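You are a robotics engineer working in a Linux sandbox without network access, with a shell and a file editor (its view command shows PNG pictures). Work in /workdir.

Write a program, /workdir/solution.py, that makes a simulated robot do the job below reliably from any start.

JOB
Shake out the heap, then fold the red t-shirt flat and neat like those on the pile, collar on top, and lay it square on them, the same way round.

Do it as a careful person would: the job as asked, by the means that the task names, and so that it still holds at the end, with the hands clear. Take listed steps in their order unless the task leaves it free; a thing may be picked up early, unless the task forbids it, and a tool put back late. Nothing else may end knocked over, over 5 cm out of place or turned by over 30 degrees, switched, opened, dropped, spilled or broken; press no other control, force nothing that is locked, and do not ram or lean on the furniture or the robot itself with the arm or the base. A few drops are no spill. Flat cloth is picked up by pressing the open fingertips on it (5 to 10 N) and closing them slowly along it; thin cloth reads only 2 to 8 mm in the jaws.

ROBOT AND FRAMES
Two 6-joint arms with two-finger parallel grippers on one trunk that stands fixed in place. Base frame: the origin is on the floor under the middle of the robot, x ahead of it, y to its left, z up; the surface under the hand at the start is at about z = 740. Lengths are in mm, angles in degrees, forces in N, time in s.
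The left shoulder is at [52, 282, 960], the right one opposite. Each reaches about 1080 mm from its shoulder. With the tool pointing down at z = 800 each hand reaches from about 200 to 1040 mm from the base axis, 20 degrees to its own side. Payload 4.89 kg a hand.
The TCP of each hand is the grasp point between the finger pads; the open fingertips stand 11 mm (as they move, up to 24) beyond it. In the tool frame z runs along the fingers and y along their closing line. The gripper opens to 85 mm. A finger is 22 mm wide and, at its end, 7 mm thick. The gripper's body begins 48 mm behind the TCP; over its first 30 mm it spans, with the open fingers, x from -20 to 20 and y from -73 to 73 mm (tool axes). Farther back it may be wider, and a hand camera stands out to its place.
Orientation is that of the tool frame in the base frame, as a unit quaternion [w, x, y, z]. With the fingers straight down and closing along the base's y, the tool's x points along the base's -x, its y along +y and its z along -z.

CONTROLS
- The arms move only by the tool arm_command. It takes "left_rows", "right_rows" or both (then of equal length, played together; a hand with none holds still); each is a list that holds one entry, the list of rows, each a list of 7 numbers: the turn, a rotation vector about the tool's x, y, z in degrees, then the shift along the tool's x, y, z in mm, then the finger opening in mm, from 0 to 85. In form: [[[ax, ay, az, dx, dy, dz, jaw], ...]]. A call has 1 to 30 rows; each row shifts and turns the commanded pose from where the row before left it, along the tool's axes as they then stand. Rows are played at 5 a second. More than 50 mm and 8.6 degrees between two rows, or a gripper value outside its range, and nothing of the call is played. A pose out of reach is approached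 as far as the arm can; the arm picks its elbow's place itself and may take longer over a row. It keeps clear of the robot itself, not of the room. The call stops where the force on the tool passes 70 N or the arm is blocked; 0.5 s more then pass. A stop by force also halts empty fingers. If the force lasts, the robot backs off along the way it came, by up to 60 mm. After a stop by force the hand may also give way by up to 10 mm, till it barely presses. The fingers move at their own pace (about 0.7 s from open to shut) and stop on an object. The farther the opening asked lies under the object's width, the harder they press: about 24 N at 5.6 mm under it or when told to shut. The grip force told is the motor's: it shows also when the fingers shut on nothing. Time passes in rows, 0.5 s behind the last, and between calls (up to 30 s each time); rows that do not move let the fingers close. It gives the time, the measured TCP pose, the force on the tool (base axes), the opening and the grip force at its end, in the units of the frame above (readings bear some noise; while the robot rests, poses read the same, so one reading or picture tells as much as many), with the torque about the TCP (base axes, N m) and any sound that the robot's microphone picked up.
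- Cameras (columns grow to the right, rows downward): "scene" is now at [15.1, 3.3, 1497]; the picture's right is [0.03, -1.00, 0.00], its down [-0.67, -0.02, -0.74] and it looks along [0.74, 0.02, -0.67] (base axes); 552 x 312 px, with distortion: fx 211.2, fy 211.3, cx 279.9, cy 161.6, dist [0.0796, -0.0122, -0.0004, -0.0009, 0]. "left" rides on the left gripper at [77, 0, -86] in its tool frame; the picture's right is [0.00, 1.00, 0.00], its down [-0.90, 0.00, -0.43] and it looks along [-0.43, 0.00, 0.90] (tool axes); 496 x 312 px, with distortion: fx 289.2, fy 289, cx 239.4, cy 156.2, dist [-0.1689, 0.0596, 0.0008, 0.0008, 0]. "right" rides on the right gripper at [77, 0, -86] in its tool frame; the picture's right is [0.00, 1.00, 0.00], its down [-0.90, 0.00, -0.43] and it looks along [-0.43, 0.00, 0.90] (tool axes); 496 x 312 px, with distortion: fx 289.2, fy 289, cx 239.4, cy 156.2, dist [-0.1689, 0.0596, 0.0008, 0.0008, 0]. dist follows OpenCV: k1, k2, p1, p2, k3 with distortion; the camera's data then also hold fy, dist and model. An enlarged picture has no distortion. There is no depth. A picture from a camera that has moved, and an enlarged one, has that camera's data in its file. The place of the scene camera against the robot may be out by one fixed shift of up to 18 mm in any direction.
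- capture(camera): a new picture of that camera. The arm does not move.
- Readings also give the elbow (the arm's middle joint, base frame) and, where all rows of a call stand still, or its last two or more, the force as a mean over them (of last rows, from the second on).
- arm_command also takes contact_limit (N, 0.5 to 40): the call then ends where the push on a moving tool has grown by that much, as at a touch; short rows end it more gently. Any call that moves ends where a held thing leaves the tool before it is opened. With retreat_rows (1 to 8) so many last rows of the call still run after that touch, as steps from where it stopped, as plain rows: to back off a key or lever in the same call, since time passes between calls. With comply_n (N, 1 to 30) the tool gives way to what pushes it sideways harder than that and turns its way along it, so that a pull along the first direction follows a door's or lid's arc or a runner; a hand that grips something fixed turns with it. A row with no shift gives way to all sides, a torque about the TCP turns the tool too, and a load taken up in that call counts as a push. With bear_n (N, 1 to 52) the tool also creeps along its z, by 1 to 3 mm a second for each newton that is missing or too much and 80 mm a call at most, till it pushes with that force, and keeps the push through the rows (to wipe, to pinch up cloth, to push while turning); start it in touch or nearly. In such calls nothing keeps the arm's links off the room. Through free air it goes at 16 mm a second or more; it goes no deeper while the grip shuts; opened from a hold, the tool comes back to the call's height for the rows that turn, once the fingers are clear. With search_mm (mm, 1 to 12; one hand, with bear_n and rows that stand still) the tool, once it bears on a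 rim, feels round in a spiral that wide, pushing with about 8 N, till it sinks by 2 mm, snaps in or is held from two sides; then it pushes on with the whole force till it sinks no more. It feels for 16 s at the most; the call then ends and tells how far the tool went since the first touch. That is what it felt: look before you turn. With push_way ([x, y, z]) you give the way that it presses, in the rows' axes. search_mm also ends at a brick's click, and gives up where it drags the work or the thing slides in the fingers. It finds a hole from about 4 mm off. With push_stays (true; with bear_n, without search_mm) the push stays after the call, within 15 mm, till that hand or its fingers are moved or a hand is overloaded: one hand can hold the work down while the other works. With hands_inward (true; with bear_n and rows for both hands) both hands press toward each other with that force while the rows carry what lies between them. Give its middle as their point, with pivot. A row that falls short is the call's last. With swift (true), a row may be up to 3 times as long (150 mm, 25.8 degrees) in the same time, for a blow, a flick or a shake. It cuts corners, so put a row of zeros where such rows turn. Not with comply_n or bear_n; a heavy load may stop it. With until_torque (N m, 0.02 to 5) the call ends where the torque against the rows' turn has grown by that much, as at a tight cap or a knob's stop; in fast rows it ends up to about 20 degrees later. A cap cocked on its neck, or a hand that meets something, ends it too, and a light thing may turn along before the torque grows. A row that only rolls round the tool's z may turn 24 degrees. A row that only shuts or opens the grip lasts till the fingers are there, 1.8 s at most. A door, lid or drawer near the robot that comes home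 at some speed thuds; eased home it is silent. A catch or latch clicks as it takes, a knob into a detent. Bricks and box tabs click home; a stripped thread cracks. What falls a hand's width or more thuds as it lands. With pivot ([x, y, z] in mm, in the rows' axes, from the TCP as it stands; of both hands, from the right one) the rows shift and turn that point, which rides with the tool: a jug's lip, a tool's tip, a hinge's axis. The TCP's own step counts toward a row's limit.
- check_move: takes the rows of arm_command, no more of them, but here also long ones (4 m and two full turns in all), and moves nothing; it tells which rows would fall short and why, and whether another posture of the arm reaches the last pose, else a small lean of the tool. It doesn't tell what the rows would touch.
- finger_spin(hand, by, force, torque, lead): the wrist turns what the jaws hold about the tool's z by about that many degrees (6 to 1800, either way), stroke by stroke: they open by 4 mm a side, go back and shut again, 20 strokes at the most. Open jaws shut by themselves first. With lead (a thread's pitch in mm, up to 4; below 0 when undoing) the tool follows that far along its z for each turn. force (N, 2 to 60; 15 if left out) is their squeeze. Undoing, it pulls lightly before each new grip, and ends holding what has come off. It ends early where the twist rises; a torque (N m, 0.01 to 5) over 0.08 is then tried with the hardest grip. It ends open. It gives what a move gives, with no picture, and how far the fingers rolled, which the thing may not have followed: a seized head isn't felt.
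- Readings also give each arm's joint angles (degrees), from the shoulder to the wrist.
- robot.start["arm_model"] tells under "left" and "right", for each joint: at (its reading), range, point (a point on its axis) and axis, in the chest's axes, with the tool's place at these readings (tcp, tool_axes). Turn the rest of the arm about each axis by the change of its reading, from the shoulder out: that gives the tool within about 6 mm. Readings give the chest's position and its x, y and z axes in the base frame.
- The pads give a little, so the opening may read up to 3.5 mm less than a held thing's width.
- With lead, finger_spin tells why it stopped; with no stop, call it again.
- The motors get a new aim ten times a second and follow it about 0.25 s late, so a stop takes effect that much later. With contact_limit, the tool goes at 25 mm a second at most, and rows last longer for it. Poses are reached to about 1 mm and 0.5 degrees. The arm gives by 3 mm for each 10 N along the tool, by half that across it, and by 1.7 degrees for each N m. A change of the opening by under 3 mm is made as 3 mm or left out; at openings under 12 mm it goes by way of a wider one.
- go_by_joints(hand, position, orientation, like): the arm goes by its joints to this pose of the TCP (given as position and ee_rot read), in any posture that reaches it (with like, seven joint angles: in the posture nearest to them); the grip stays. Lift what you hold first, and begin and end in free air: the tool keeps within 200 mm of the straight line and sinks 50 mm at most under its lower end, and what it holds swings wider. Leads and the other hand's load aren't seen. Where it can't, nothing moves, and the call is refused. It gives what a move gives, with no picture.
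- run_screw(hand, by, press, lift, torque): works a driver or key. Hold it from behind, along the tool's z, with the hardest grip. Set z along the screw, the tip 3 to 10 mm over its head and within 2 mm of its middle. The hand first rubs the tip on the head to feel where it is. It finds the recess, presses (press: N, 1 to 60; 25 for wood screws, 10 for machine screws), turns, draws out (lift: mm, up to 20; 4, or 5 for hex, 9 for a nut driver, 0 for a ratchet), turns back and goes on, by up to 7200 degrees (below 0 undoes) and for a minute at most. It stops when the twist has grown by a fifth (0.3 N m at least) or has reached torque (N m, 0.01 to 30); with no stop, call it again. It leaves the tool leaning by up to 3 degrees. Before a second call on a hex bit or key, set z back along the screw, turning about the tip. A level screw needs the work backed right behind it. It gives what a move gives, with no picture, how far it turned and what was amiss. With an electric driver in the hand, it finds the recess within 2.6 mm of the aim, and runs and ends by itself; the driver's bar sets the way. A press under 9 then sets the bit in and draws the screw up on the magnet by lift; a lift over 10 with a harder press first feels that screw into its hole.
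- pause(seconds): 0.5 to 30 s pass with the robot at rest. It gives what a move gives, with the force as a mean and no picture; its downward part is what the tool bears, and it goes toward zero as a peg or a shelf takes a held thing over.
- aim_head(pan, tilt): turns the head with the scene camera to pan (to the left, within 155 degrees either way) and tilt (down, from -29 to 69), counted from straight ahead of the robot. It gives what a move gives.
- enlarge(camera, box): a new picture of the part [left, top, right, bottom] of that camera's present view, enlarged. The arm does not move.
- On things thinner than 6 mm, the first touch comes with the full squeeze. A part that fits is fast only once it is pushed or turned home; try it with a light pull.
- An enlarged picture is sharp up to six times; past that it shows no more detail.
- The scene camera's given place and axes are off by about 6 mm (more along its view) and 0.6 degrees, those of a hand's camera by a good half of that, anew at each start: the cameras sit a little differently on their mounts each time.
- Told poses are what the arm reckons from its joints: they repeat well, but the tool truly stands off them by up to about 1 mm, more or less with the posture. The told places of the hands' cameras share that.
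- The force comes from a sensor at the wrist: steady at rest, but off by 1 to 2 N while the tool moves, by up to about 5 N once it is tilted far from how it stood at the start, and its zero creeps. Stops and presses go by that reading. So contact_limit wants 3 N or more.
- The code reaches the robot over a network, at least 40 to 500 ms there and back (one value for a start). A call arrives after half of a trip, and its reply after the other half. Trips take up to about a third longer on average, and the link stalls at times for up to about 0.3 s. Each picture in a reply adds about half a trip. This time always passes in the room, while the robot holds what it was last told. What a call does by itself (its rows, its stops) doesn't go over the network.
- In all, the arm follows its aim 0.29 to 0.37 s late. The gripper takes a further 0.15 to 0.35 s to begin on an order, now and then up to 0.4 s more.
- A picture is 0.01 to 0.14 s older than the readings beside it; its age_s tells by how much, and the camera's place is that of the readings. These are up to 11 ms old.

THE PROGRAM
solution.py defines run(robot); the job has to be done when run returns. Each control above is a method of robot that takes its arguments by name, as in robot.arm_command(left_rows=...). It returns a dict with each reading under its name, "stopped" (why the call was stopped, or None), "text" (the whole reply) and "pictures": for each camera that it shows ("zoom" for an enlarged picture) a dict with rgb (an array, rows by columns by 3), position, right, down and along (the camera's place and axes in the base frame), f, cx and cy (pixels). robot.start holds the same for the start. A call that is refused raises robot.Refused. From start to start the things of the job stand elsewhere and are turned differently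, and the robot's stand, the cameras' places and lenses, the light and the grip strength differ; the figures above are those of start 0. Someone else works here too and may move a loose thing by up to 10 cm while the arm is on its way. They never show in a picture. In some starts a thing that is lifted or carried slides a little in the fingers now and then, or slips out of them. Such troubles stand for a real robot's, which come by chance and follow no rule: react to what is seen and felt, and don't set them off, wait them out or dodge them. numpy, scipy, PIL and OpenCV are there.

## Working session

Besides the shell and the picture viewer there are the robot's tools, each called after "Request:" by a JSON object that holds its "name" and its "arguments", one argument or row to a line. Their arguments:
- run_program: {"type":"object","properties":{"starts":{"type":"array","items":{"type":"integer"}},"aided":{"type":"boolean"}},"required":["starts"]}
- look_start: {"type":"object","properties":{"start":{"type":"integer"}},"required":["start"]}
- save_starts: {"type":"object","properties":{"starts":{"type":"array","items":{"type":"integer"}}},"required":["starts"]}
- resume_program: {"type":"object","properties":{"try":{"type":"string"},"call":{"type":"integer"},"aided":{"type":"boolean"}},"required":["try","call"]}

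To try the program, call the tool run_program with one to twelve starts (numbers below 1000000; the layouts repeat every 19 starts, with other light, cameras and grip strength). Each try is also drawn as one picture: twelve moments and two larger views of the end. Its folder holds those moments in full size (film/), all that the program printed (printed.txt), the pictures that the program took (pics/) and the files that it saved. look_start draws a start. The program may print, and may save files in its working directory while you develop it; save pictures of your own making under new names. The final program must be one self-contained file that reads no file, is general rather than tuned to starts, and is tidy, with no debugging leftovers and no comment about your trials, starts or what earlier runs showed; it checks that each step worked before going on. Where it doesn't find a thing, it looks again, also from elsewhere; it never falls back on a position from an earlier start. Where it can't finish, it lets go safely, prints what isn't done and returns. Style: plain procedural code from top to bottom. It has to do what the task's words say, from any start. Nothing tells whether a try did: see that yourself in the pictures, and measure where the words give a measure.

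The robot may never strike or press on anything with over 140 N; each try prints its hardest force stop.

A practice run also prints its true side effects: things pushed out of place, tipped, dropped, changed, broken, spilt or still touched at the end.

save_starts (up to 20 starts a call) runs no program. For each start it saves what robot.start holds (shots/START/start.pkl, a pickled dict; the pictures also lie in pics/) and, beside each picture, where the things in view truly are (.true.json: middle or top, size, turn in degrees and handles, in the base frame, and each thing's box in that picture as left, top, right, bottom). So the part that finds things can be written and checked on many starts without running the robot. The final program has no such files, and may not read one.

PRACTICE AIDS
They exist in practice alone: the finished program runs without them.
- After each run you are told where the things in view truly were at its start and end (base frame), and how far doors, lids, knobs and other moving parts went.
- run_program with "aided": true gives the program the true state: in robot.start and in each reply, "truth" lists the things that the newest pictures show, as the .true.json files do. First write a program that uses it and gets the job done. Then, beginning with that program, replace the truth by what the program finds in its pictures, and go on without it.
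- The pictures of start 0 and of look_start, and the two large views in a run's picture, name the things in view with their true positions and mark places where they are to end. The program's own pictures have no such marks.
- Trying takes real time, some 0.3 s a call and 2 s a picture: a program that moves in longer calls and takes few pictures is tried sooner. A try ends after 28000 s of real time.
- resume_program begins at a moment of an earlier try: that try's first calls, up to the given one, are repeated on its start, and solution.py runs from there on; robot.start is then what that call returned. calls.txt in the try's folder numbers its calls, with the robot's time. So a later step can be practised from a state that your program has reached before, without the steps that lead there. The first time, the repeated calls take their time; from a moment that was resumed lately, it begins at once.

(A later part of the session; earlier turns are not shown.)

View /workdir/v/a.png

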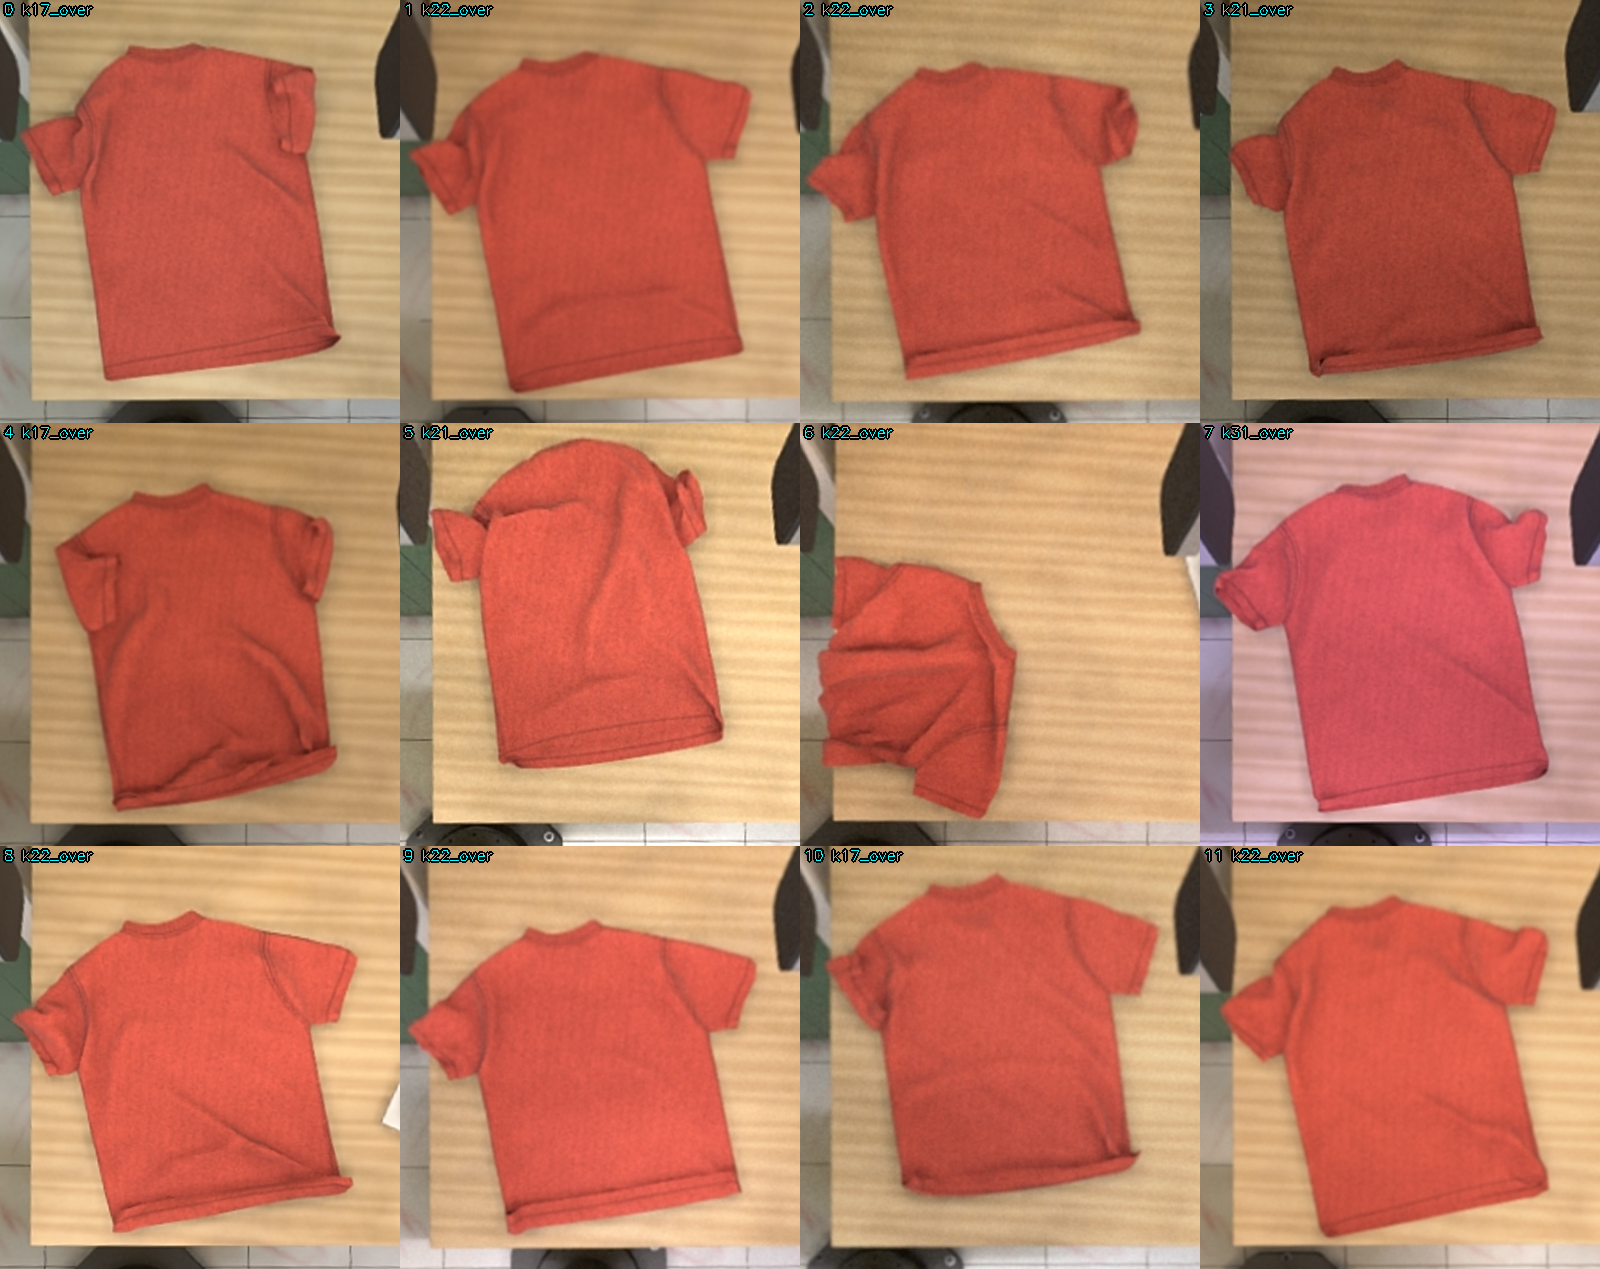

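View /workdir/v/b.png

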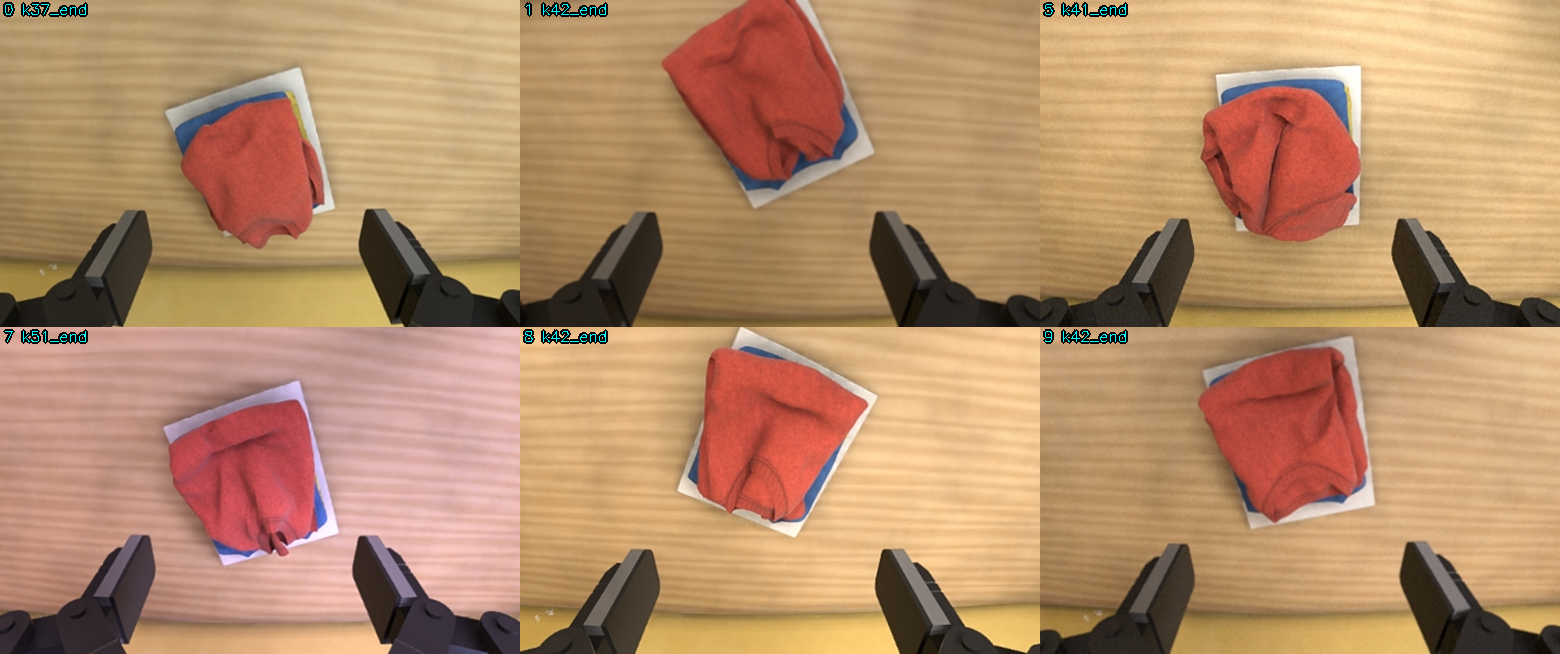

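```bash
cd /workdir; ls; cat src/a_motion.py
```

```text
build.py
dev.py
dry.py
fake.py
ks.py
last.py
lib0.py
old
pics
runs
sh.py
shots
solution.py
src
start0
v
"""Shakes out the red t-shirt, folds it and lays it on the pile.

Places are in the table's frame: its origin is the near left corner of the top, its axes are the
base's. A hand's pose is [x, y, z, yaw, lean x, lean y, jaw]: the point where the shut fingertips
meet, the turn about the vertical, the way and angle by which the fingers lean, and the opening.
"""
import cv2
import numpy as np
from scipy.spatial.transform import Rotation

HANDS = ("left", "right")
SIDE = {"left": 1.0, "right": -1.0}
UP = np.array([0.0, 0.0, 1.0])
TABLE_HEIGHT = 740.0
TIP = 24.0

# What stands round the table, as boxes: low corner, high corner, distance to keep.
ROOM = [
    ((0, -1400, -40), (596, 0, 0), 6),  # table top
    ((596, -2000, -800), (900, 10, 1500), 20),  # wall
    ((296, -1400, 605), (596, 5, 900), 25),  # shelf
    ((314, -900, 565), (351, -85, 605), 20),  # lamp
    ((466, -70, 500), (596, -46, 605), 10),  # left bracket
    ((466, -670, 500), (596, -645, 605), 10),  # right bracket
    ((574, -235, 410), (596, -145, 495), 15),  # light switch
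    ((484, 10, -800), (900, 1000, 1500), 25),  # door and its frame
    ((411, 103, 250), (486, 161, 310), 25),  # door knob
]
# The hand as balls in the tool frame (x, y, z, radius), and the radii of the arm's balls.
HAND_BALLS = np.array([
    [0, 48, -63, 25], [0, -48, -63, 25], [0, 0, -90, 40], [0, 0, -140, 42], [0, 0, -190, 42],
    [0, 0, -262, 44], [77, 0, -90, 27], [-52, 0, -115, 27]], float)
RADII = np.r_[HAND_BALLS[:, 3], [44, 44, 44, 46, 44, 44, 46, 58]]
TILTS = np.array([(x, y) for x in range(-72, 73, 9) for y in range(-72, 73, 9)
                  if np.hypot(x, y) <= 72], float)

world = {}


class Setback(Exception):
    """A step didn't work; the hands let go and the program looks again."""


# ---------------------------------------------------------------- geometry

def unit(angle):
    return np.array([np.cos(np.radians(angle)), np.sin(np.radians(angle))])


def bearing(way):
    return np.degrees(np.arctan2(way[1], way[0]))


def wrap(angle):
    return (angle + 180) % 360 - 180


def length(vectors):
    return np.linalg.norm(vectors, axis=-1)


def orientation(poses):
    poses = np.reshape(poses, (-1, 7))
    zero = np.zeros(len(poses))
    tilt = Rotation.from_rotvec(np.c_[poses[:, 5], -poses[:, 4], zero], degrees=True)
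    turn = Rotation.from_rotvec(np.c_[zero, zero, poses[:, 3]], degrees=True)
    return tilt * turn * Rotation.from_quat([0, 1, 0, 0])


def pose_of(hand):
    w, x, y, z = world["reading"][hand + "_ee_rot"]
    axes = Rotation.from_quat([x, y, z, w])
    along = axes.apply(UP)
    lean = unit(bearing(along)) * np.degrees(np.arccos(np.clip(-along[2], -1, 1)))
    upright = Rotation.from_rotvec([-lean[1], lean[0], 0], degrees=True) * axes
    tip = world["reading"][hand + "_position"] + along * TIP - world["corner"]
    return np.r_[tip, bearing(upright.apply([-1, 0, 0])), lean, world["jaw"][hand]]


def changed(pose, at=None, by=None, yaw=None, lean=None, jaw=None):
    pose = pose.copy()
    if at is not None:
        pose[:len(at)] = at
    if by is not None:
        pose[:len(by)] += by
    if yaw is not None:
        pose[3] = yaw
    if lean is not None:
        pose[4:6] = lean
    if jaw is not None:
        pose[6] = jaw
    return pose


def shoulder(hand):
    return np.array([60.0, 420.0 * SIDE[hand], 960.0]) - world["corner"]


def arm_shape(hand, poses):
    """The middles of the balls that cover hand and arm, and by how much each pose is out of reach."""
    flat = np.reshape(poses, (-1, 7))
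    axes = orientation(flat).as_matrix()
    along = axes[:, :, 2]
    tcp = flat[:, :3] - TIP * along
    wrist = tcp - 242 * along
    base = shoulder(hand)
    span = length((wrist - base)[:, :2])
    pan = np.arctan2(*(wrist - base).T[1::-1]) + SIDE[hand] * np.arcsin(133 / np.maximum(span, 134))
    ahead = np.c_[np.cos(pan), np.sin(pan), 0 * pan]
    aside = np.cross(UP, ahead)
    link = np.cross(along, aside)
    bend = np.maximum(length(link), 1e-6)
    link /= bend[:, None]
    knuckle = wrist - 100 * link
    cuff = knuckle + SIDE[hand] * 133 * aside
    out, rise = ((cuff - base) * ahead).sum(1), (cuff - base)[:, 2]
    stretch = np.hypot(out, rise)
    lift = np.arctan2(rise, out) + np.arccos(np.clip((26961 + stretch ** 2) / (850 * stretch), -1, 1))
    elbow = base + 425 * (np.cos(lift)[:, None] * ahead + np.sin(lift)[:, None] * UP)
    roll = np.degrees(np.arccos(np.clip(-(axes[:, :, 0] * link).sum(1), -1, 1)))
    short = np.max([stretch - 795, 170 - stretch, 120 - out, 150 * (0.45 - bend), 3 * (roll - 165),
                    3 * (-SIDE[hand] * np.degrees(pan) - 66)], 0)
    arm = [wrist, knuckle, (knuckle + cuff) / 2] + [cuff + (elbow - cuff) * t for t in (0, 0.2, 0.45, 0.7, 1)]
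    balls = np.concatenate([tcp[:, None] + np.einsum("nij,bj->nbi", axes, HAND_BALLS[:, :3]),
                            np.stack(arm, 1)], 1).astype(np.float32)
    shape = np.shape(poses)[:-1]
    return balls.reshape(shape + (-1, 3)), short.reshape(shape)


def trouble(hand, poses, other=None):
    """By how many mm each pose is out of reach or too near to the room or the other arm."""
    balls, worst = arm_shape(hand, poses)
    lowest = balls.reshape(-1, 3).min(0) - 90
    highest = balls.reshape(-1, 3).max(0) + 90
    for low, high, keep in world["boxes"]:
        if (lowest < high).all() and (highest > low).all():
            gaps = length(balls - np.clip(balls, np.float32(low), np.float32(high)))
            worst = np.maximum(worst, (RADII + keep - gaps).max(-1))
    if other is not None:
        others = arm_shape("right" if hand == "left" else "left", other)[0]
        squares = ((balls ** 2).sum(-1)[..., None] + (others ** 2).sum(-1)[..., None, :]
                   - 2 * balls @ np.swapaxes(others, -1, -2))
        gaps = (np.sqrt(np.maximum(squares, 0)) - np.float32(RADII)).min(-1)
        worst = np.maximum(worst, (RADII + 15 - gaps).max(-1))
    return np.maximum(worst, 0)


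def clear_path(hand, path, other):
    """The same way for the fingertips, with the hand leaning aside where the arm needs that."""
    if not trouble(hand, path[1:], other[1:]).any():
        return path
    knots = np.unique(np.linspace(0, len(path) - 1, max(10, len(path) // 2)).round().astype(int))
    tries = np.repeat(path[knots, None], len(TILTS), 1)
    tries[..., 4:6] += TILTS
    bad = trouble(hand, tries, other[knots, None])
    away = (length(TILTS) / 30) ** 2
    cost = away + 3 * (bad > 0) + (bad / 3) ** 2
    cost[-1] += 4 * away
    jump = 0.5 * (length(TILTS[:, None] - TILTS) / 9) ** 2
    total, links = np.where(away == 0, 0, np.inf), []
    for row, apart in zip(cost[1:], np.diff(knots)):
        sums = total + jump / apart
        links.append(sums.argmin(1))
        total = sums.min(1) + row
    picks = [total.argmin()]
    for link in links[::-1]:
        picks.insert(0, link[picks[0]])
    path = path.copy()
    for axis in (0, 1):
        path[:, 4 + axis] += np.interp(np.arange(len(path)), knots, TILTS[picks, axis])
    return path


# ---------------------------------------------------------------- motion

def command(**arguments):
    reading = world["robot"].arm_command(**arguments)
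    world["reading"] = reading
    note(reading)  #D
    return reading


def turns_and_shifts(path):
    axes = orientation(path)
    tcp = path[:, :3] - TIP * axes.apply(UP)
    return (axes[:-1].inv() * axes[1:]).as_rotvec(degrees=True), axes[:-1].inv().apply(np.diff(tcp, axis=0))


def rows_needed(path, step):
    turns, shifts = turns_and_shifts(path)
    return np.ceil(np.maximum(length(turns) / (step / 6), length(shifts) / step) - 1e-6).clip(1).astype(int)


def divided(path, counts):
    parts = [np.linspace(a, b, n + 1)[1:] for a, b, n in zip(path, path[1:], counts)]
    return np.concatenate([path[:1]] + parts)


def move(*legs, step=48.0, **options):
    """Moves through the legs. A leg tells for each hand what changes; it may set "rows" or "step"."""
    hands = [hand for hand in HANDS if any(hand in leg for leg in legs)]
    paths = {hand: [pose_of(hand)] for hand in HANDS}
    counts = []
    for leg in legs:
        for hand in HANDS:
            paths[hand].append(changed(paths[hand][-1], **leg.get(hand, {})))
        counts.append(max([leg.get("rows", 1)] + [
            rows_needed(np.array(paths[hand][-2:]), leg.get("step", step))[0] for hand in hands]))
    paths = {hand: divided(np.array(paths[hand]), counts) for hand in HANDS}
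    if world["boxes"]:
        pairs = [(hand, other) for hand in hands for other in HANDS if other != hand]
        for hand, other in pairs:
            paths[hand] = clear_path(hand, paths[hand], paths[other])
        for hand, other in pairs:
            bad = trouble(hand, paths[hand], paths[other])
            tight(hand, paths[hand], bad)  #D
            if bad.max() > max(15, bad[0] + 3):
                raise Setback("no clear way for the %s hand" % hand)
    if max(leg.get("step", step) for leg in legs) > 50:
        options["swift"] = True
    limit = 148 if options.get("swift") else 49
    counts = np.max([rows_needed(paths[hand], limit) for hand in hands], 0)
    rows = {}
    for hand in hands:
        path = divided(paths[hand], counts)
        rows[hand] = np.c_[(*turns_and_shifts(path), path[1:, 6].clip(0, 85))]
    for first in range(0, counts.sum(), 30):
        reading = command(**{hand + "_rows": [rows[hand][first:first + 30].tolist()] for hand in hands}, **options)
        for hand in hands:
            world["jaw"][hand] = rows[hand][first:first + 30][-1, 6]
        if reading["stopped"]:
            if "contact_limit" in options:
                break
            raise Setback("the arm was stopped: %s" % reading["stopped"])
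    return reading


def each(hands, **change):
    return {hand: change for hand in hands}


def gap(hand):
    return world["reading"][hand + "_finger_gap"]
```

```bash
cd /workdir; cat src/b_vision.py; cat src/dbg.py; cat build.py
```

```text
# ---------------------------------------------------------------- seeing

CELL = 2.0
PILE_TOP = 44.0
TABLE_GRID = np.stack(np.meshgrid(np.arange(-60, 620, CELL), np.arange(-640, 60, CELL), indexing="ij"), -1)


def take_picture(camera, box=None):
    if box is None:
        reply = world["robot"].capture(camera=camera)
    else:
        reply = world["robot"].enlarge(camera=camera, box=[int(side) for side in box])
    picture = dict(reply["pictures"][camera if box is None else "zoom"])
    picture["position"] = picture["position"] - world["corner"]
    seen(reply, picture)  #D
    return picture


def project(picture, places, z):
    offset = np.concatenate([places, np.full(np.shape(places)[:-1] + (1,), z)], -1) - picture["position"]
    depth = np.maximum(offset @ picture["along"], 1e-3)
    x, y = offset @ picture["right"] / depth, offset @ picture["down"] / depth
    k1, k2, p1, p2, _ = picture.get("dist", np.zeros(5))
    square = np.minimum(x * x + y * y, 2.0)
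    gain = 1 + k1 * square + k2 * square ** 2
    x, y = (x * gain + 2 * p1 * x * y + p2 * (square + 2 * x * x),
            y * gain + 2 * p2 * x * y + p1 * (square + 2 * y * y))
    return np.stack([picture["f"] * x + picture["cx"], picture.get("fy", picture["f"]) * y + picture["cy"]], -1)


def top_view(picture, grid, z=3.0):
    """The logarithm of the colour at each place of the grid; black where the picture doesn't reach."""
    pixels = project(picture, grid, z).clip(-9, 9999).astype(np.float32)
    colour = cv2.GaussianBlur(picture["rgb"].astype(np.float32), (0, 0), 0.7)
    return np.log(cv2.remap(colour, pixels[..., 0], pixels[..., 1], cv2.INTER_LINEAR) + 6)


def patch(middle, heading, along, across, cell=CELL):
    """A grid round the middle; its first index runs along the heading, its second to the left."""
    a, b = np.meshgrid(np.arange(-along, along + 0.1, cell), np.arange(-across, across + 0.1, cell), indexing="ij")
    return middle + a[..., None] * unit(heading) + b[..., None] * unit(heading + 90)


def largest(mask):
    mask = cv2.morphologyEx(mask.astype(np.uint8), cv2.MORPH_OPEN, np.ones((3, 3), np.uint8))
    outlines = cv2.findContours(mask, cv2.RETR_EXTERNAL, cv2.CHAIN_APPROX_NONE)[0]
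    filled = np.zeros_like(mask)
    if outlines:
        cv2.drawContours(filled, [max(outlines, key=cv2.contourArea)], 0, 1, -1)
    return filled > 0


def red(view):
    """Splits red from the rest at a level that follows the picture's colour cast."""
    redness = view[..., 0] - view[..., 1]
    values = redness[(view[..., 0] > 4.2) & (redness > -0.1)]
    level = 0.52
    for _ in range(3):
        if min((values > level).sum(), (values < level).sum()) > 50:
            level = max(0.4, (np.median(values[values > level]) + np.median(values[values < level])) / 2)
    return (redness > level) & (view[..., 0] > 3.4)


def blue(view):
    return (view[..., 2] - view[..., 0] > 0.3) & (view[..., 2] > 4.0)


def outline_of(mask, grid):
    outline = max(cv2.findContours(mask.astype(np.uint8), cv2.RETR_EXTERNAL, cv2.CHAIN_APPROX_NONE)[0], key=len)
    return grid[outline[:, 0, 1], outline[:, 0, 0]]


def table_corner(picture):
    """Where the warm, bright top ends toward the robot and to the left, or None."""
    xs, ys = np.arange(150, 620, CELL), np.arange(-450, 330, CELL)
    view = top_view(picture, np.stack(np.meshgrid(xs, ys, indexing="ij"), -1), 0.0)
    warmth = np.where(view[..., 0] > 2, view[..., 0] - view[..., 2] + 0.3 * view.mean(-1).clip(4.5, None), np.nan)
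    rise = np.nan_to_num(cv2.filter2D(warmth, -1, np.array([[-1.0]] * 5 + [[0.0]] + [[1.0]] * 5) / 5))
    fall = np.nan_to_num(cv2.filter2D(warmth, -1, np.array([[1.0] * 5 + [0.0] + [-1.0] * 5]) / 5))
    fronts = np.median(rise[:150, 60:140], 1)
    near = fronts.argmax()
    sides = np.median(fall[near + 10:near + 80, 100:], 0)
    if min(fronts.max(), sides.max()) < 0.1:
        return None
    return np.array([xs[near], ys[sides.argmax() + 100], TABLE_HEIGHT])


def find_table():
    world.update(corner=TABLE_HEIGHT * UP, boxes=[])
    move({"left": dict(at=[400, max(pose_of("left")[1], 250)]),
          "right": dict(at=[380, min(pose_of("right")[1], -120)])}, step=70)
    for y in (-120, -240, -20):
        move({"right": dict(at=[350, y, 500], yaw=0, lean=[-8, 0], jaw=85)}, step=70)
        corner = table_corner(take_picture("right"))
        if corner is not None:
            chest = (np.array([-200, -520, 0]) - corner, np.array([120, 520, 950]) - corner, 0)
            world.update(corner=corner, boxes=ROOM + [chest])
            log("corner", corner)  #D
            return
    raise Setback("the table's edges weren't found")


def left_aside():
    return dict(at=[430 - world["corner"][0], min(330 - world["corner"][1], 120), 230], lean=[0, 0], jaw=85)


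def look_at_table():
    """Takes the hands out of the way and gives the picture and the shirt's shape on TABLE_GRID."""
    left, right = pose_of("left"), pose_of("right")
    legs = [{"left": left_aside(), "right": dict(at=[150, -235, 500], yaw=0, lean=[-12, 0], jaw=85)}]
    if min(left[2], right[2]) < 150 or right[0] > 200:
        legs.insert(0, {"left": dict(at=[min(left[0], 250), left[1] + 80, max(left[2], 170)]),
                        "right": dict(at=[min(right[0], 180), right[1], max(right[2], 220)], yaw=right[3] * 0.6)})
    move(*legs, step=85)
    picture = take_picture("right")
    shirt = largest(red(top_view(picture, TABLE_GRID)))
    if shirt.sum() < 1000:
        raise Setback("the red shirt isn't seen on the table")
    return picture, shirt


def rectangle_of(outline):
    """Middle, heading of the longer side, length and width of a folded shirt; its collar's notch gives the way round."""
    middle, sides, angle = cv2.minAreaRect(outline.astype(np.float32))
    middle, heading = np.array(middle), angle + 90 * (sides[1] > sides[0])
    for _ in range(2):
        along, across = (outline - middle) @ unit(heading), (outline - middle) @ unit(heading + 90)
        edges = [np.polyfit(along[near], across[near], 1)
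                 for near in ((np.abs(along) < 75) & (across * side > 40) for side in (1, -1))]
        slope, shift = np.mean(edges, 0)
        middle = middle + shift * unit(heading + 90) + (along.max() + along.min()) / 2 * unit(heading)
        heading += np.degrees(np.arctan(slope))
    notches = [(along * end).max() - np.median((along * end)[(np.abs(across) < 18) & (along * end > 0)]) for end in (1, -1)]
    return dict(middle=middle, heading=wrap(heading + 180 * (notches[1] > notches[0])),
                length=np.ptp(along), width=edges[0][1] - edges[1][1])


def look_at_pile(middle):
    """Takes a picture from the near side of the place, with the place in its middle."""
    lean = np.degrees(np.arctan2(middle[0] - 120, 400)) - 25
    move({"right": dict(at=[190, middle[1], 330], yaw=0, lean=[lean, 0], jaw=85)}, step=80)
    return take_picture("right")


def find_pile(guess=None):
    """The top shirt of the pile, looked for along the table and then from close by."""
    for place in ([] if guess is None else [guess]) + [np.array([290.0, y]) for y in (-680, -880, -480)]:
        for _ in range(3):
            grid = patch(place, 0, 280, 300)
            top = largest(blue(top_view(look_at_pile(place), grid, PILE_TOP)))
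            if top.sum() < 2000:
                break
            middle = grid[top].mean(0)
            if length(middle - place) < 45 and top.sum() > 7000:
                return rectangle_of(outline_of(top, grid))
            place = middle
    raise Setback("the pile wasn't found")


import os, pickle, time, builtins
START = int(os.getcwd().split("start")[-1].split("_")[0]) if "start" in os.getcwd() else -1
np.set_printoptions(suppress=True, precision=1, linewidth=200)
DEV = {"n": 0, "t0": time.time(), "tag": "x"}
def log(*a):
    with open("log.txt", "a") as f: builtins.print("[%.1f]" % world["reading"]["time_s"], *a, file=f)
def note(r):
    DEV["calls"] = DEV.get("calls", 0) + 1
    if r.get("stopped"): log("stopped:", r["stopped"])
    for l in r["text"].split("\n"):
        if "leant" in l or "short" in l or "sound" in l or "heard" in l: log("  !!", l[:200])
    if "truth" in r: DEV["truth"] = r["truth"]
def tight(hand, path, bad):
    if bad[1:].max() > 4: log("  tight", hand, round(bad[1:].max()), path[1 + bad[1:].argmax()].round())
def seen(reply, picture):
    DEV["calls"] = DEV.get("calls", 0) + 1
    if "truth" in reply: DEV["truth"] = reply["truth"]
    DEV["n"] += 1
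    t = [x for x in DEV.get("truth", []) if x["name"].startswith("red")]
    pickle.dump(dict(picture, truth=t[0] if t else None, corner=world["corner"], time=world["reading"]["time_s"], poses={h: pose_of(h) for h in HANDS}), open("k%02d_%s.pkl" % (DEV["n"], DEV["tag"]), "wb"))
def tag(name): DEV["tag"] = name
def tell(name):
    r = world["reading"]
    log(name, "call", DEV.get("calls"), "real %.0f" % (time.time() - DEV["t0"]), *["%s %s F%s gap %.1f" % (h[0], pose_of(h)[:6].round().astype(int), np.array(r[h + "_force"]), gap(h)) for h in HANDS])
    t = [x for x in DEV.get("truth", []) if x["name"].startswith("red")]
    if t and "own_corners" in t[0]: log("      T", (np.array(t[0]["own_corners"] + [t[0]["neck"]]) - world["corner"]).astype(int).tolist(), t[0].get("lies_open"), t[0]["top_z"] - 740)

import sys,re
# build.py part... -> solution.py ; with "final" first, strips the lines marked #D and leaves the hooks out
args=sys.argv[1:]; final=args[0]=='final'
parts=['a_motion','b_vision']+([] if final else ['dbg'])+args[final:]
s=''.join(open(f'src/{p}.py').read() for p in parts)
if final: s=''.join(l for l in s.splitlines(True) if not l.rstrip().endswith('#D'))
open('solution.py','w').write(s)
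compile(s,'solution.py','exec')
```

```bash
cd /workdir; cat src/c_unfold.py; cat src/d_fold.py
```

```text
# ---------------------------------------------------------------- taking and letting go

def spot(at, across=0.0, slack=90, jaw=40.0, height=5.0, closing=2):
    """Where to pinch, the way along which the jaws close, and by how much that way may differ."""
    return dict(at=np.asarray(at, float), across=across, slack=slack, jaw=jaw, height=height, closing=closing)


def pinch_pose(hand, where):
    """The most upright pose in reach that has both fingertips on the cloth."""
    turn, flip, lean = (a.ravel() for a in np.meshgrid(
        np.arange(-where["slack"], where["slack"] + 1, 15), (-90, 90), np.arange(-36, 37, 6)))
    yaw = wrap(where["across"] + turn + flip)
    sunk = np.interp(where["jaw"], [20, 40, 60, 85], [0, 2, 5.6, 13])
    poses = np.zeros((len(yaw), 7))
    poses[:, :2] = where["at"] + (unit(yaw) * sunk * np.sin(np.radians(lean))).T
    poses[:, 2] = where["height"] + 11 * np.abs(np.sin(np.radians(lean))) - sunk * np.cos(np.radians(lean))
    poses[:, 3], poses[:, 4:6], poses[:, 6] = yaw, (unit(yaw) * lean).T, where["jaw"]
    bad = trouble(hand, poses) + 0.3 * trouble(hand, poses + [0, 0, 80, 0, 0, 0, 0])
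    cost = bad + (lean / 20) ** 2 + ((yaw + 40 * SIDE[hand]) / 70) ** 2 + (turn / (where["slack"] + 1)) ** 4
    return poses[cost.argmin()]


def shift_between(before, now, at):
    """How far the cloth round this place lies, in the new picture, from where the old one showed it."""
    old = red(top_view(before, patch(at, 0, 90, 90)))[23:-23, 23:-23]
    view = top_view(now, patch(at, 0, 74, 74))
    new = red(view)
    clear = new | (view[..., 0] > 4.4)
    wrong = (cv2.matchTemplate(np.float32(new), np.float32(~old), cv2.TM_CCORR)
             + cv2.matchTemplate(np.float32(clear & ~new), np.float32(old), cv2.TM_CCORR)) / old.size
    shifts = patch(np.zeros(2), 0, 30, 30)
    best = np.unravel_index((wrong + 0.02 * (length(shifts) / 15) ** 2).argmin(), wrong.shape)
    log("  shift", shifts[best], round(float(wrong[best]), 3))  #D
    if wrong[best] > 0.2 or length(shifts[best]) > 27:
        raise Setback("the shirt has moved")
    return shifts[best]


def pinch(picture, spots):
    """Goes over the spots, looks again from there, presses the open fingertips on and closes them."""
    poses = {hand: pinch_pose(hand, where) for hand, where in spots.items()}
    lowered, over = {}, {}
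    for hand, pose in poses.items():
        now = pose_of(hand)
        lowered[hand] = dict(at=[min(now[0], 190), (now[1] + pose[1]) / 2, min(now[2], 240)], yaw=(now[3] + pose[3]) / 2)
        over[hand] = dict(at=pose[:3] + 80 * UP, yaw=pose[3], lean=pose[4:6], jaw=85)
    move(lowered, over, step=85)
    tag("hover")  #D
    for hand, where in spots.items():
        poses[hand][:2] += shift_between(picture, take_picture(hand), where["at"])
    move({hand: dict(at=pose[:3] + 25 * UP, lean=pose[4:6], jaw=pose[6]) for hand, pose in poses.items()},
         {hand: dict(at=pose[:3]) for hand, pose in poses.items()})
    closing = max(where["closing"] for where in spots.values())
    move(dict(each(spots), rows=3), dict(each(spots, jaw=0), rows=closing), bear_n=7)
    tell("pinched")  #D
    for hand in spots: tag("grip"); take_picture(hand)  #D
    check_hold(spots)


def check_hold(hands):
    for hand in hands:
        if gap(hand) < 0.7:
            raise Setback("the %s hand holds no cloth" % hand)


def let_go(ways, jaw=40):
    """Opens the hands and draws each off the cloth along its way, then up."""
    tell("laid")  #D
    move(each(ways, jaw=jaw), {hand: dict(by=[*(22 * way), 14]) for hand, way in ways.items()},
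         {hand: dict(by=[*(10 * way), 60]) for hand, way in ways.items()})


def recover():
    """Lowers whatever is still held onto the table and frees the hands."""
    for hand in HANDS:
        if world["jaw"][hand] < 10 and gap(hand) > 0.7 and pose_of(hand)[2] > 70:
            x, y = pose_of(hand)[:2]
            move({hand: dict(at=[np.clip(x, 150, 280), np.clip(y, -360, -130), 60], lean=[0, 0])}, step=60)
        if world["jaw"][hand] < 80:
            move({hand: dict(jaw=85, by=[0, 0, 12])}, {hand: dict(by=[0, 25 * SIDE[hand], 90 * (pose_of(hand)[2] < 150)])})


# ---------------------------------------------------------------- shaking out

def tip_spot(shirt, tip):
    """A spot a little inside a tip of the outline."""
    points = TABLE_GRID[shirt]
    inward = points[length(points - tip) < 50].mean(0) - tip
    return spot(np.clip(tip + 20 * inward / length(inward), [14, -620], [560, -14]))


def bounce(hands):
    move(each(hands, by=[0, 0, 60]), each(hands, by=[0, 0, -95]), each(hands, by=[0, 0, 95]),
         each(hands, by=[0, 0, -60]), dict(each(hands), rows=1), step=140)
    check_hold(hands)


def draw_out(picture, shirt):
    """The right hand takes the tip nearest to it, shakes the shirt and draws it out across the table."""
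    outline = outline_of(shirt, TABLE_GRID)
    pinch(picture, {"right": tip_spot(shirt, outline[(outline @ unit(-150)).argmax()])})
    x, y = pose_of("right")[:2]
    move({"right": dict(by=[0, 0, 40]), "step": 48}, {"right": dict(at=[min(x, 210), y, 190], yaw=20, lean=[0, 0])},
         {"right": dict(at=[150, -300, 540])}, step=70)
    bounce(["right"])
    tell("hung")  #D
    move({"right": dict(at=[70, -460, 510])}, dict(each(["right"]), rows=2), {"right": dict(at=[280, -55, 15], lean=[0, 0])})
    check_hold(["right"])
    let_go({"right": unit(60)})


def hang_and_lay(drop, finish, heading, widest, ease):
    """Hangs the shirt between the hands, shakes it and lays it down toward the robot; the hands end round finish."""
    line = (pose_of("left") - pose_of("right"))[:2]
    yaws = {hand: np.clip(pose_of(hand)[3] + heading + 90 - bearing(line), -125, 125) for hand in HANDS}

    def abreast(middle, z, span, lean=0):
        return {hand: dict(at=[*(middle + SIDE[hand] * span / 2 * unit(heading + 90)), z], yaw=yaws[hand],
                           lean=lean * unit(heading)) for hand in HANDS}

    span, middle = min(length(line), widest) - 10, np.array([160.0, finish[1]])
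    move(dict(each(HANDS, by=[0, 0, 45]), step=48), abreast(middle, 200, span, 15), abreast(middle, drop + 55, span, 25), step=70)
    check_hold(HANDS)
    tell("up")  #D
    move(dict(abreast(middle, drop + 55, widest + 10, 25), step=6), contact_limit=3.5)
    tell("taut")  #D
    span = length((pose_of("left") - pose_of("right"))[:2]) - 10
    lean = 25 + (drop - 250) / 3
    move(abreast(middle, drop + 55, span, 25))
    bounce(HANDS)
    tell("shaken")  #D
    move(abreast(middle + [130, 15], drop + 25, span, 0.8 * lean), abreast(finish + (drop + 12) * unit(heading), drop + 25, span, lean),
         dict(each(HANDS), rows=3), abreast(finish + (drop - 130) * unit(heading), drop - 120, span, lean - 10),
         abreast(finish + 70 * unit(heading), 65, span, 30), dict(abreast(finish, 16, span - ease, 25), step=30))
    check_hold(HANDS)
    let_go({hand: unit(heading + 180) for hand in HANDS})


def hang_by_tips(picture, shirt, tips):
    tips = sorted(tips, key=lambda tip: -tip[1])
    pinch(picture, {hand: tip_spot(shirt, tip) for hand, tip in zip(HANDS, tips)})
    hang_and_lay(315, np.array([75.0, -250.0]), 0, 460, 40)


def find_hem(outline):
    """The end of the outline that is straight, with parallel sides a body's width apart, or None."""
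    best, least = None, 24
    for heading in range(-180, 180, 3):
        along, side = outline @ unit(heading), outline @ unit(heading + 90)
        depth = along.max() - along
        bands = [side[np.abs(depth - middle) < 12] for middle in range(36, 150, 22)]
        if min(map(len, bands)) < 2:
            continue
        left, right = np.array([band.max() for band in bands]), np.array([band.min() for band in bands])
        if not 250 < left[0] - right[0] < 340:
            continue
        hem = np.array([depth[np.abs(side - middle) < 8].min() for middle in np.linspace(left[0] - 28, right[0] + 28, 9)])
        fault = hem.mean() + left.std() + right.std()
        if fault < least:
            corners = [(along.max() - hem[k]) * unit(heading) + edge[0] * unit(heading + 90) for k, edge in ((0, left), (-1, right))]
            best, least = dict(heading=heading, corners=corners, length=np.ptp(along), width=left[0] - right[0], fault=fault), fault
    return best


def hang_by_hem(picture, hem):
    corners = sorted(hem["corners"], key=lambda corner: -corner[1])
    turn, jaw, down, inward, closing = HEM_WAYS[START % len(HEM_WAYS)]
    spots = {}
    for hand, corner, other in zip(HANDS, corners, corners[::-1]):
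        along = (other - corner) / length(other - corner)
        spots[hand] = spot(corner - down * unit(hem["heading"]) + inward * along, hem["heading"] + turn * SIDE[hand], 0, jaw, closing=closing)
    pinch(picture, spots)
    hang_and_lay(425, np.array([70.0, -262.0]), 10, 305, 0)


HEM_WAYS = [(0, 30, 6, 16, 2), (0, 30, 14, 16, 1), (45, 30, 12, 12, 2), (90, 30, 9, 13, 2), (-45, 36, 12, 12, 3), (0, 40, 2, 16, 3)]


def shake_out():
    """Regrips the shirt from tip to tip until it lies flat, collar away from the robot."""
    last = None
    for _ in range(7):
        try:
            tag("over")  #D
            picture, shirt = look_at_table()
            outline = outline_of(shirt, TABLE_GRID)
            hem = find_hem(outline)
            apart = length(outline[::3, None] - outline[::3])
            ends = outline[::3][list(np.unravel_index(apart.argmax(), apart.shape))]
            tell("look"); log("last", last, "area", shirt.sum() * 4, "long", apart.max().round(), "hem", hem)  #D
            if last == "hem":
                return picture, shirt
            elif hem and abs(hem["heading"]) < 60:
                last = None
                hang_by_hem(picture, hem)
                last = "hem"
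            elif last == "tips":
                last = None
                near = outline[outline[:, 0] < 150]
                held = near[[near[:, 1].argmax(), near[:, 1].argmin()]]
                far = outline[outline[:, 0] > outline[:, 0].max() - 60]
                reach = length(far[:, None] - held) + 0.5 * far[:, :1]
                k, end = np.unravel_index(reach.argmax(), reach.shape)
                hang_by_tips(picture, shirt, [far[k], held[end]])
                last = "tips"
            elif apart.max() > 405 and abs(ends[0, 1] - ends[1, 1]) > 220:
                last = None
                hang_by_tips(picture, shirt, ends)
                last = "tips"
            else:
                last = None
                draw_out(picture, shirt)
        except Setback as setback:
            log("SETBACK", setback)  #D
            recover()
        if world["reading"]["time_s"] > 170 and last != "hem": break  #D
    raise Setback("the shirt couldn't be laid out flat")


# ---------------------------------------------------------------- folding

def find_collar(outline, heading):
    """The middle between the collar's two points, and the way from the hem to it."""
    for _ in range(2):
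        along, side = outline @ unit(heading), outline @ unit(heading + 90)
        top = along > along.max() - 22
        middle = (side[top].max() + side[top].min()) / 2
        tips = [outline[np.where(np.abs(side - middle - sign * 53) < 35, along, -1e9).argmax()] for sign in (1, -1)]
        heading = bearing(tips[0] - tips[1]) - 90
    return np.mean(tips, 0), heading, length(tips[0] - tips[1])


def fold_over(ends, rise, lean=15):
    """Carries what each hand holds in an arc to its end and lets go there."""
    starts = {hand: pose_of(hand) for hand in ends}
    legs = []
    for angle in np.radians((40, 75, 110, 145, 180)):
        leg = {}
        for hand, end in ends.items():
            way, part = end - starts[hand][:2], (1 - np.cos(angle)) / 2
            height = 6 + 12 * part + rise * length(way) / 2 * np.sin(angle)
            leg[hand] = dict(at=[*(starts[hand][:2] + part * way), height],
                             lean=starts[hand][4:6] * (1 - part) - lean * part * way / length(way))
        legs.append(leg)
    move(*legs, step=35)
    check_hold(ends)
    let_go({hand: unit(bearing(end - starts[hand][:2])) for hand, end in ends.items()}, 30)


def fold_sides(picture, shirt, width):
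    outline = outline_of(shirt, TABLE_GRID)
    collar, heading, apart = find_collar(outline, 10)
    down = (collar - outline) @ unit(heading)
    side = (outline - collar) @ unit(heading + 90)
    low = (down > down.max() - 130) & (down < down.max() - 40)
    hem = collar - (down.max() - 85) * unit(heading) + (np.median(side[low & (side > 0)]) + np.median(side[low & (side < 0)])) / 2 * unit(heading + 90)
    log("collar", collar, round(heading, 1), round(apart), "axis", round(bearing(collar - hem), 1), "length", down.max().round())  #D
    heading = bearing(collar - hem)
    for at_sleeve in ("right", "left"):
        outline = outline_of(shirt, TABLE_GRID)
        down, side = (collar - outline) @ unit(heading), (outline - collar) @ unit(heading + 90)
        spots, ends = {}, {}
        for hand in HANDS:
            out = side * SIDE[hand]
            if hand == at_sleeve:
                k = np.where(down < 170, out - 0.25 * down, -1e9).argmax()
                u, v = out[k] - 10, down[k] + 8
            else:
                k = np.where(out > 0, out + down, -1e9).argmax()
                u, v = out[(np.abs(down - down[k] + 18) < 10)].max() - 8, down[k] - 16
            spots[hand] = spot(collar - v * unit(heading) + SIDE[hand] * u * unit(heading + 90), heading + 90, 30 if hand == at_sleeve else 0, 36 if hand == at_sleeve else 30)
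            ends[hand] = -SIDE[hand] * (2 * u - width) * unit(heading + 90)
            log("  fold", hand, round(u), round(v))  #D
        pinch(picture, spots)
        fold_over({hand: pose_of(hand)[:2] + ends[hand] for hand in HANDS}, 0.8)
        tag("side")  #D
        picture, shirt = look_at_table()
        tell("sides")  #D
    return picture, shirt, collar, heading


def fold_half(picture, shirt, collar, heading):
    outline = outline_of(shirt, TABLE_GRID)
    down, side = (collar - outline) @ unit(heading), (outline - collar) @ unit(heading + 90)
    band = np.abs(down - down.max() + 40) < 15
    spots, ends = {}, {}
    for hand in HANDS:
        u = (side * SIDE[hand])[band].max() - 26
        v = down[np.abs(side * SIDE[hand] - u) < 10].max() - 9
        spots[hand] = spot(collar - v * unit(heading) + SIDE[hand] * u * unit(heading + 90), heading, 0, 40, 9)
        ends[hand] = (v - 38) * unit(heading)
        log("  half", hand, round(u), round(v))  #D
    pinch(picture, spots)
    fold_over({hand: pose_of(hand)[:2] + ends[hand] for hand in HANDS}, 0.8, 0)
    tag("half")  #D
    return look_at_table()


def carry_to_pile(picture, shirt, collar, heading, pile):
    outline = outline_of(shirt, TABLE_GRID)
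    down, side = (collar - outline) @ unit(heading), (outline - collar) @ unit(heading + 90)
    band = np.abs(down - down.max() + 50) < 15
    u = (side[band].max() + side[band].min()) / 2
    v = down[np.abs(side - u) < 15].max()
    jaw, inset = ((60, 12), (80, 22))[START // 6 % 2]
    pinch(picture, {"right": spot(collar - (v - inset) * unit(heading) + u * unit(heading + 90), heading, 0, jaw, 12, 3)})
    start = pose_of("right")
    yaw = pile["heading"] - 90 * np.sign(start[3] - heading)
    end = pile["middle"] - (v / 2 - inset - 8) * unit(pile["heading"])
    move({"right": dict(at=[*(start[:2] + 30 * unit(heading)), 110], lean=[0, 0])}, {"right": dict(at=[200, start[1], 260])},
         {"right": dict(at=[200, -380, 300])}, {"right": dict(at=[200, -560, 300], yaw=yaw)})
    tell("turned"); tag("carry"); world["robot"].aim_head(pan=float(bearing(np.array([220, -560]) + world["corner"][:2])), tilt=35.0); take_picture("scene")  #D
    check_hold(["right"])
    drop = v - inset - 10
    move({"right": dict(at=[*(end + (drop + 25) * unit(pile["heading"])), PILE_TOP + drop + 25], lean=20 * unit(pile["heading"]))}, dict(each(["right"]), rows=3),
         {"right": dict(at=[*(end + 45 * unit(pile["heading"])), PILE_TOP + 55]), "step": 30}, {"right": dict(at=[*end, PILE_TOP + 22]), "step": 20})
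    check_hold(["right"])
    let_go({"right": unit(pile["heading"] + 180)}, 55)


def run(robot):
    world.update(robot=robot, reading=robot.start, jaw={hand: 85.0 for hand in HANDS})
    try:
        tag("table")  #D
        find_table()
        tag("pile")  #D
        pile = find_pile()
        log("pile", pile)  #D
        picture, shirt = shake_out()
        tag("flatz"); uv = project(picture, find_collar(outline_of(shirt, TABLE_GRID), 10)[0] - [30, 0], 3); take_picture("right", [uv[0] - 50, uv[1] - 32, uv[0] + 50, uv[1] + 32])  #D
        picture, shirt, collar, heading = fold_sides(picture, shirt, pile["width"])
        picture, shirt = fold_half(picture, shirt, collar, heading)
        tell("halved")  #D
        carry_to_pile(picture, shirt, collar, heading, pile)
        tag("end")  #D
        look_at_pile(pile["middle"])
        tell("end")  #D
    except Setback as setback:
        log("GAVE UP", setback)  #D
        recover()
```

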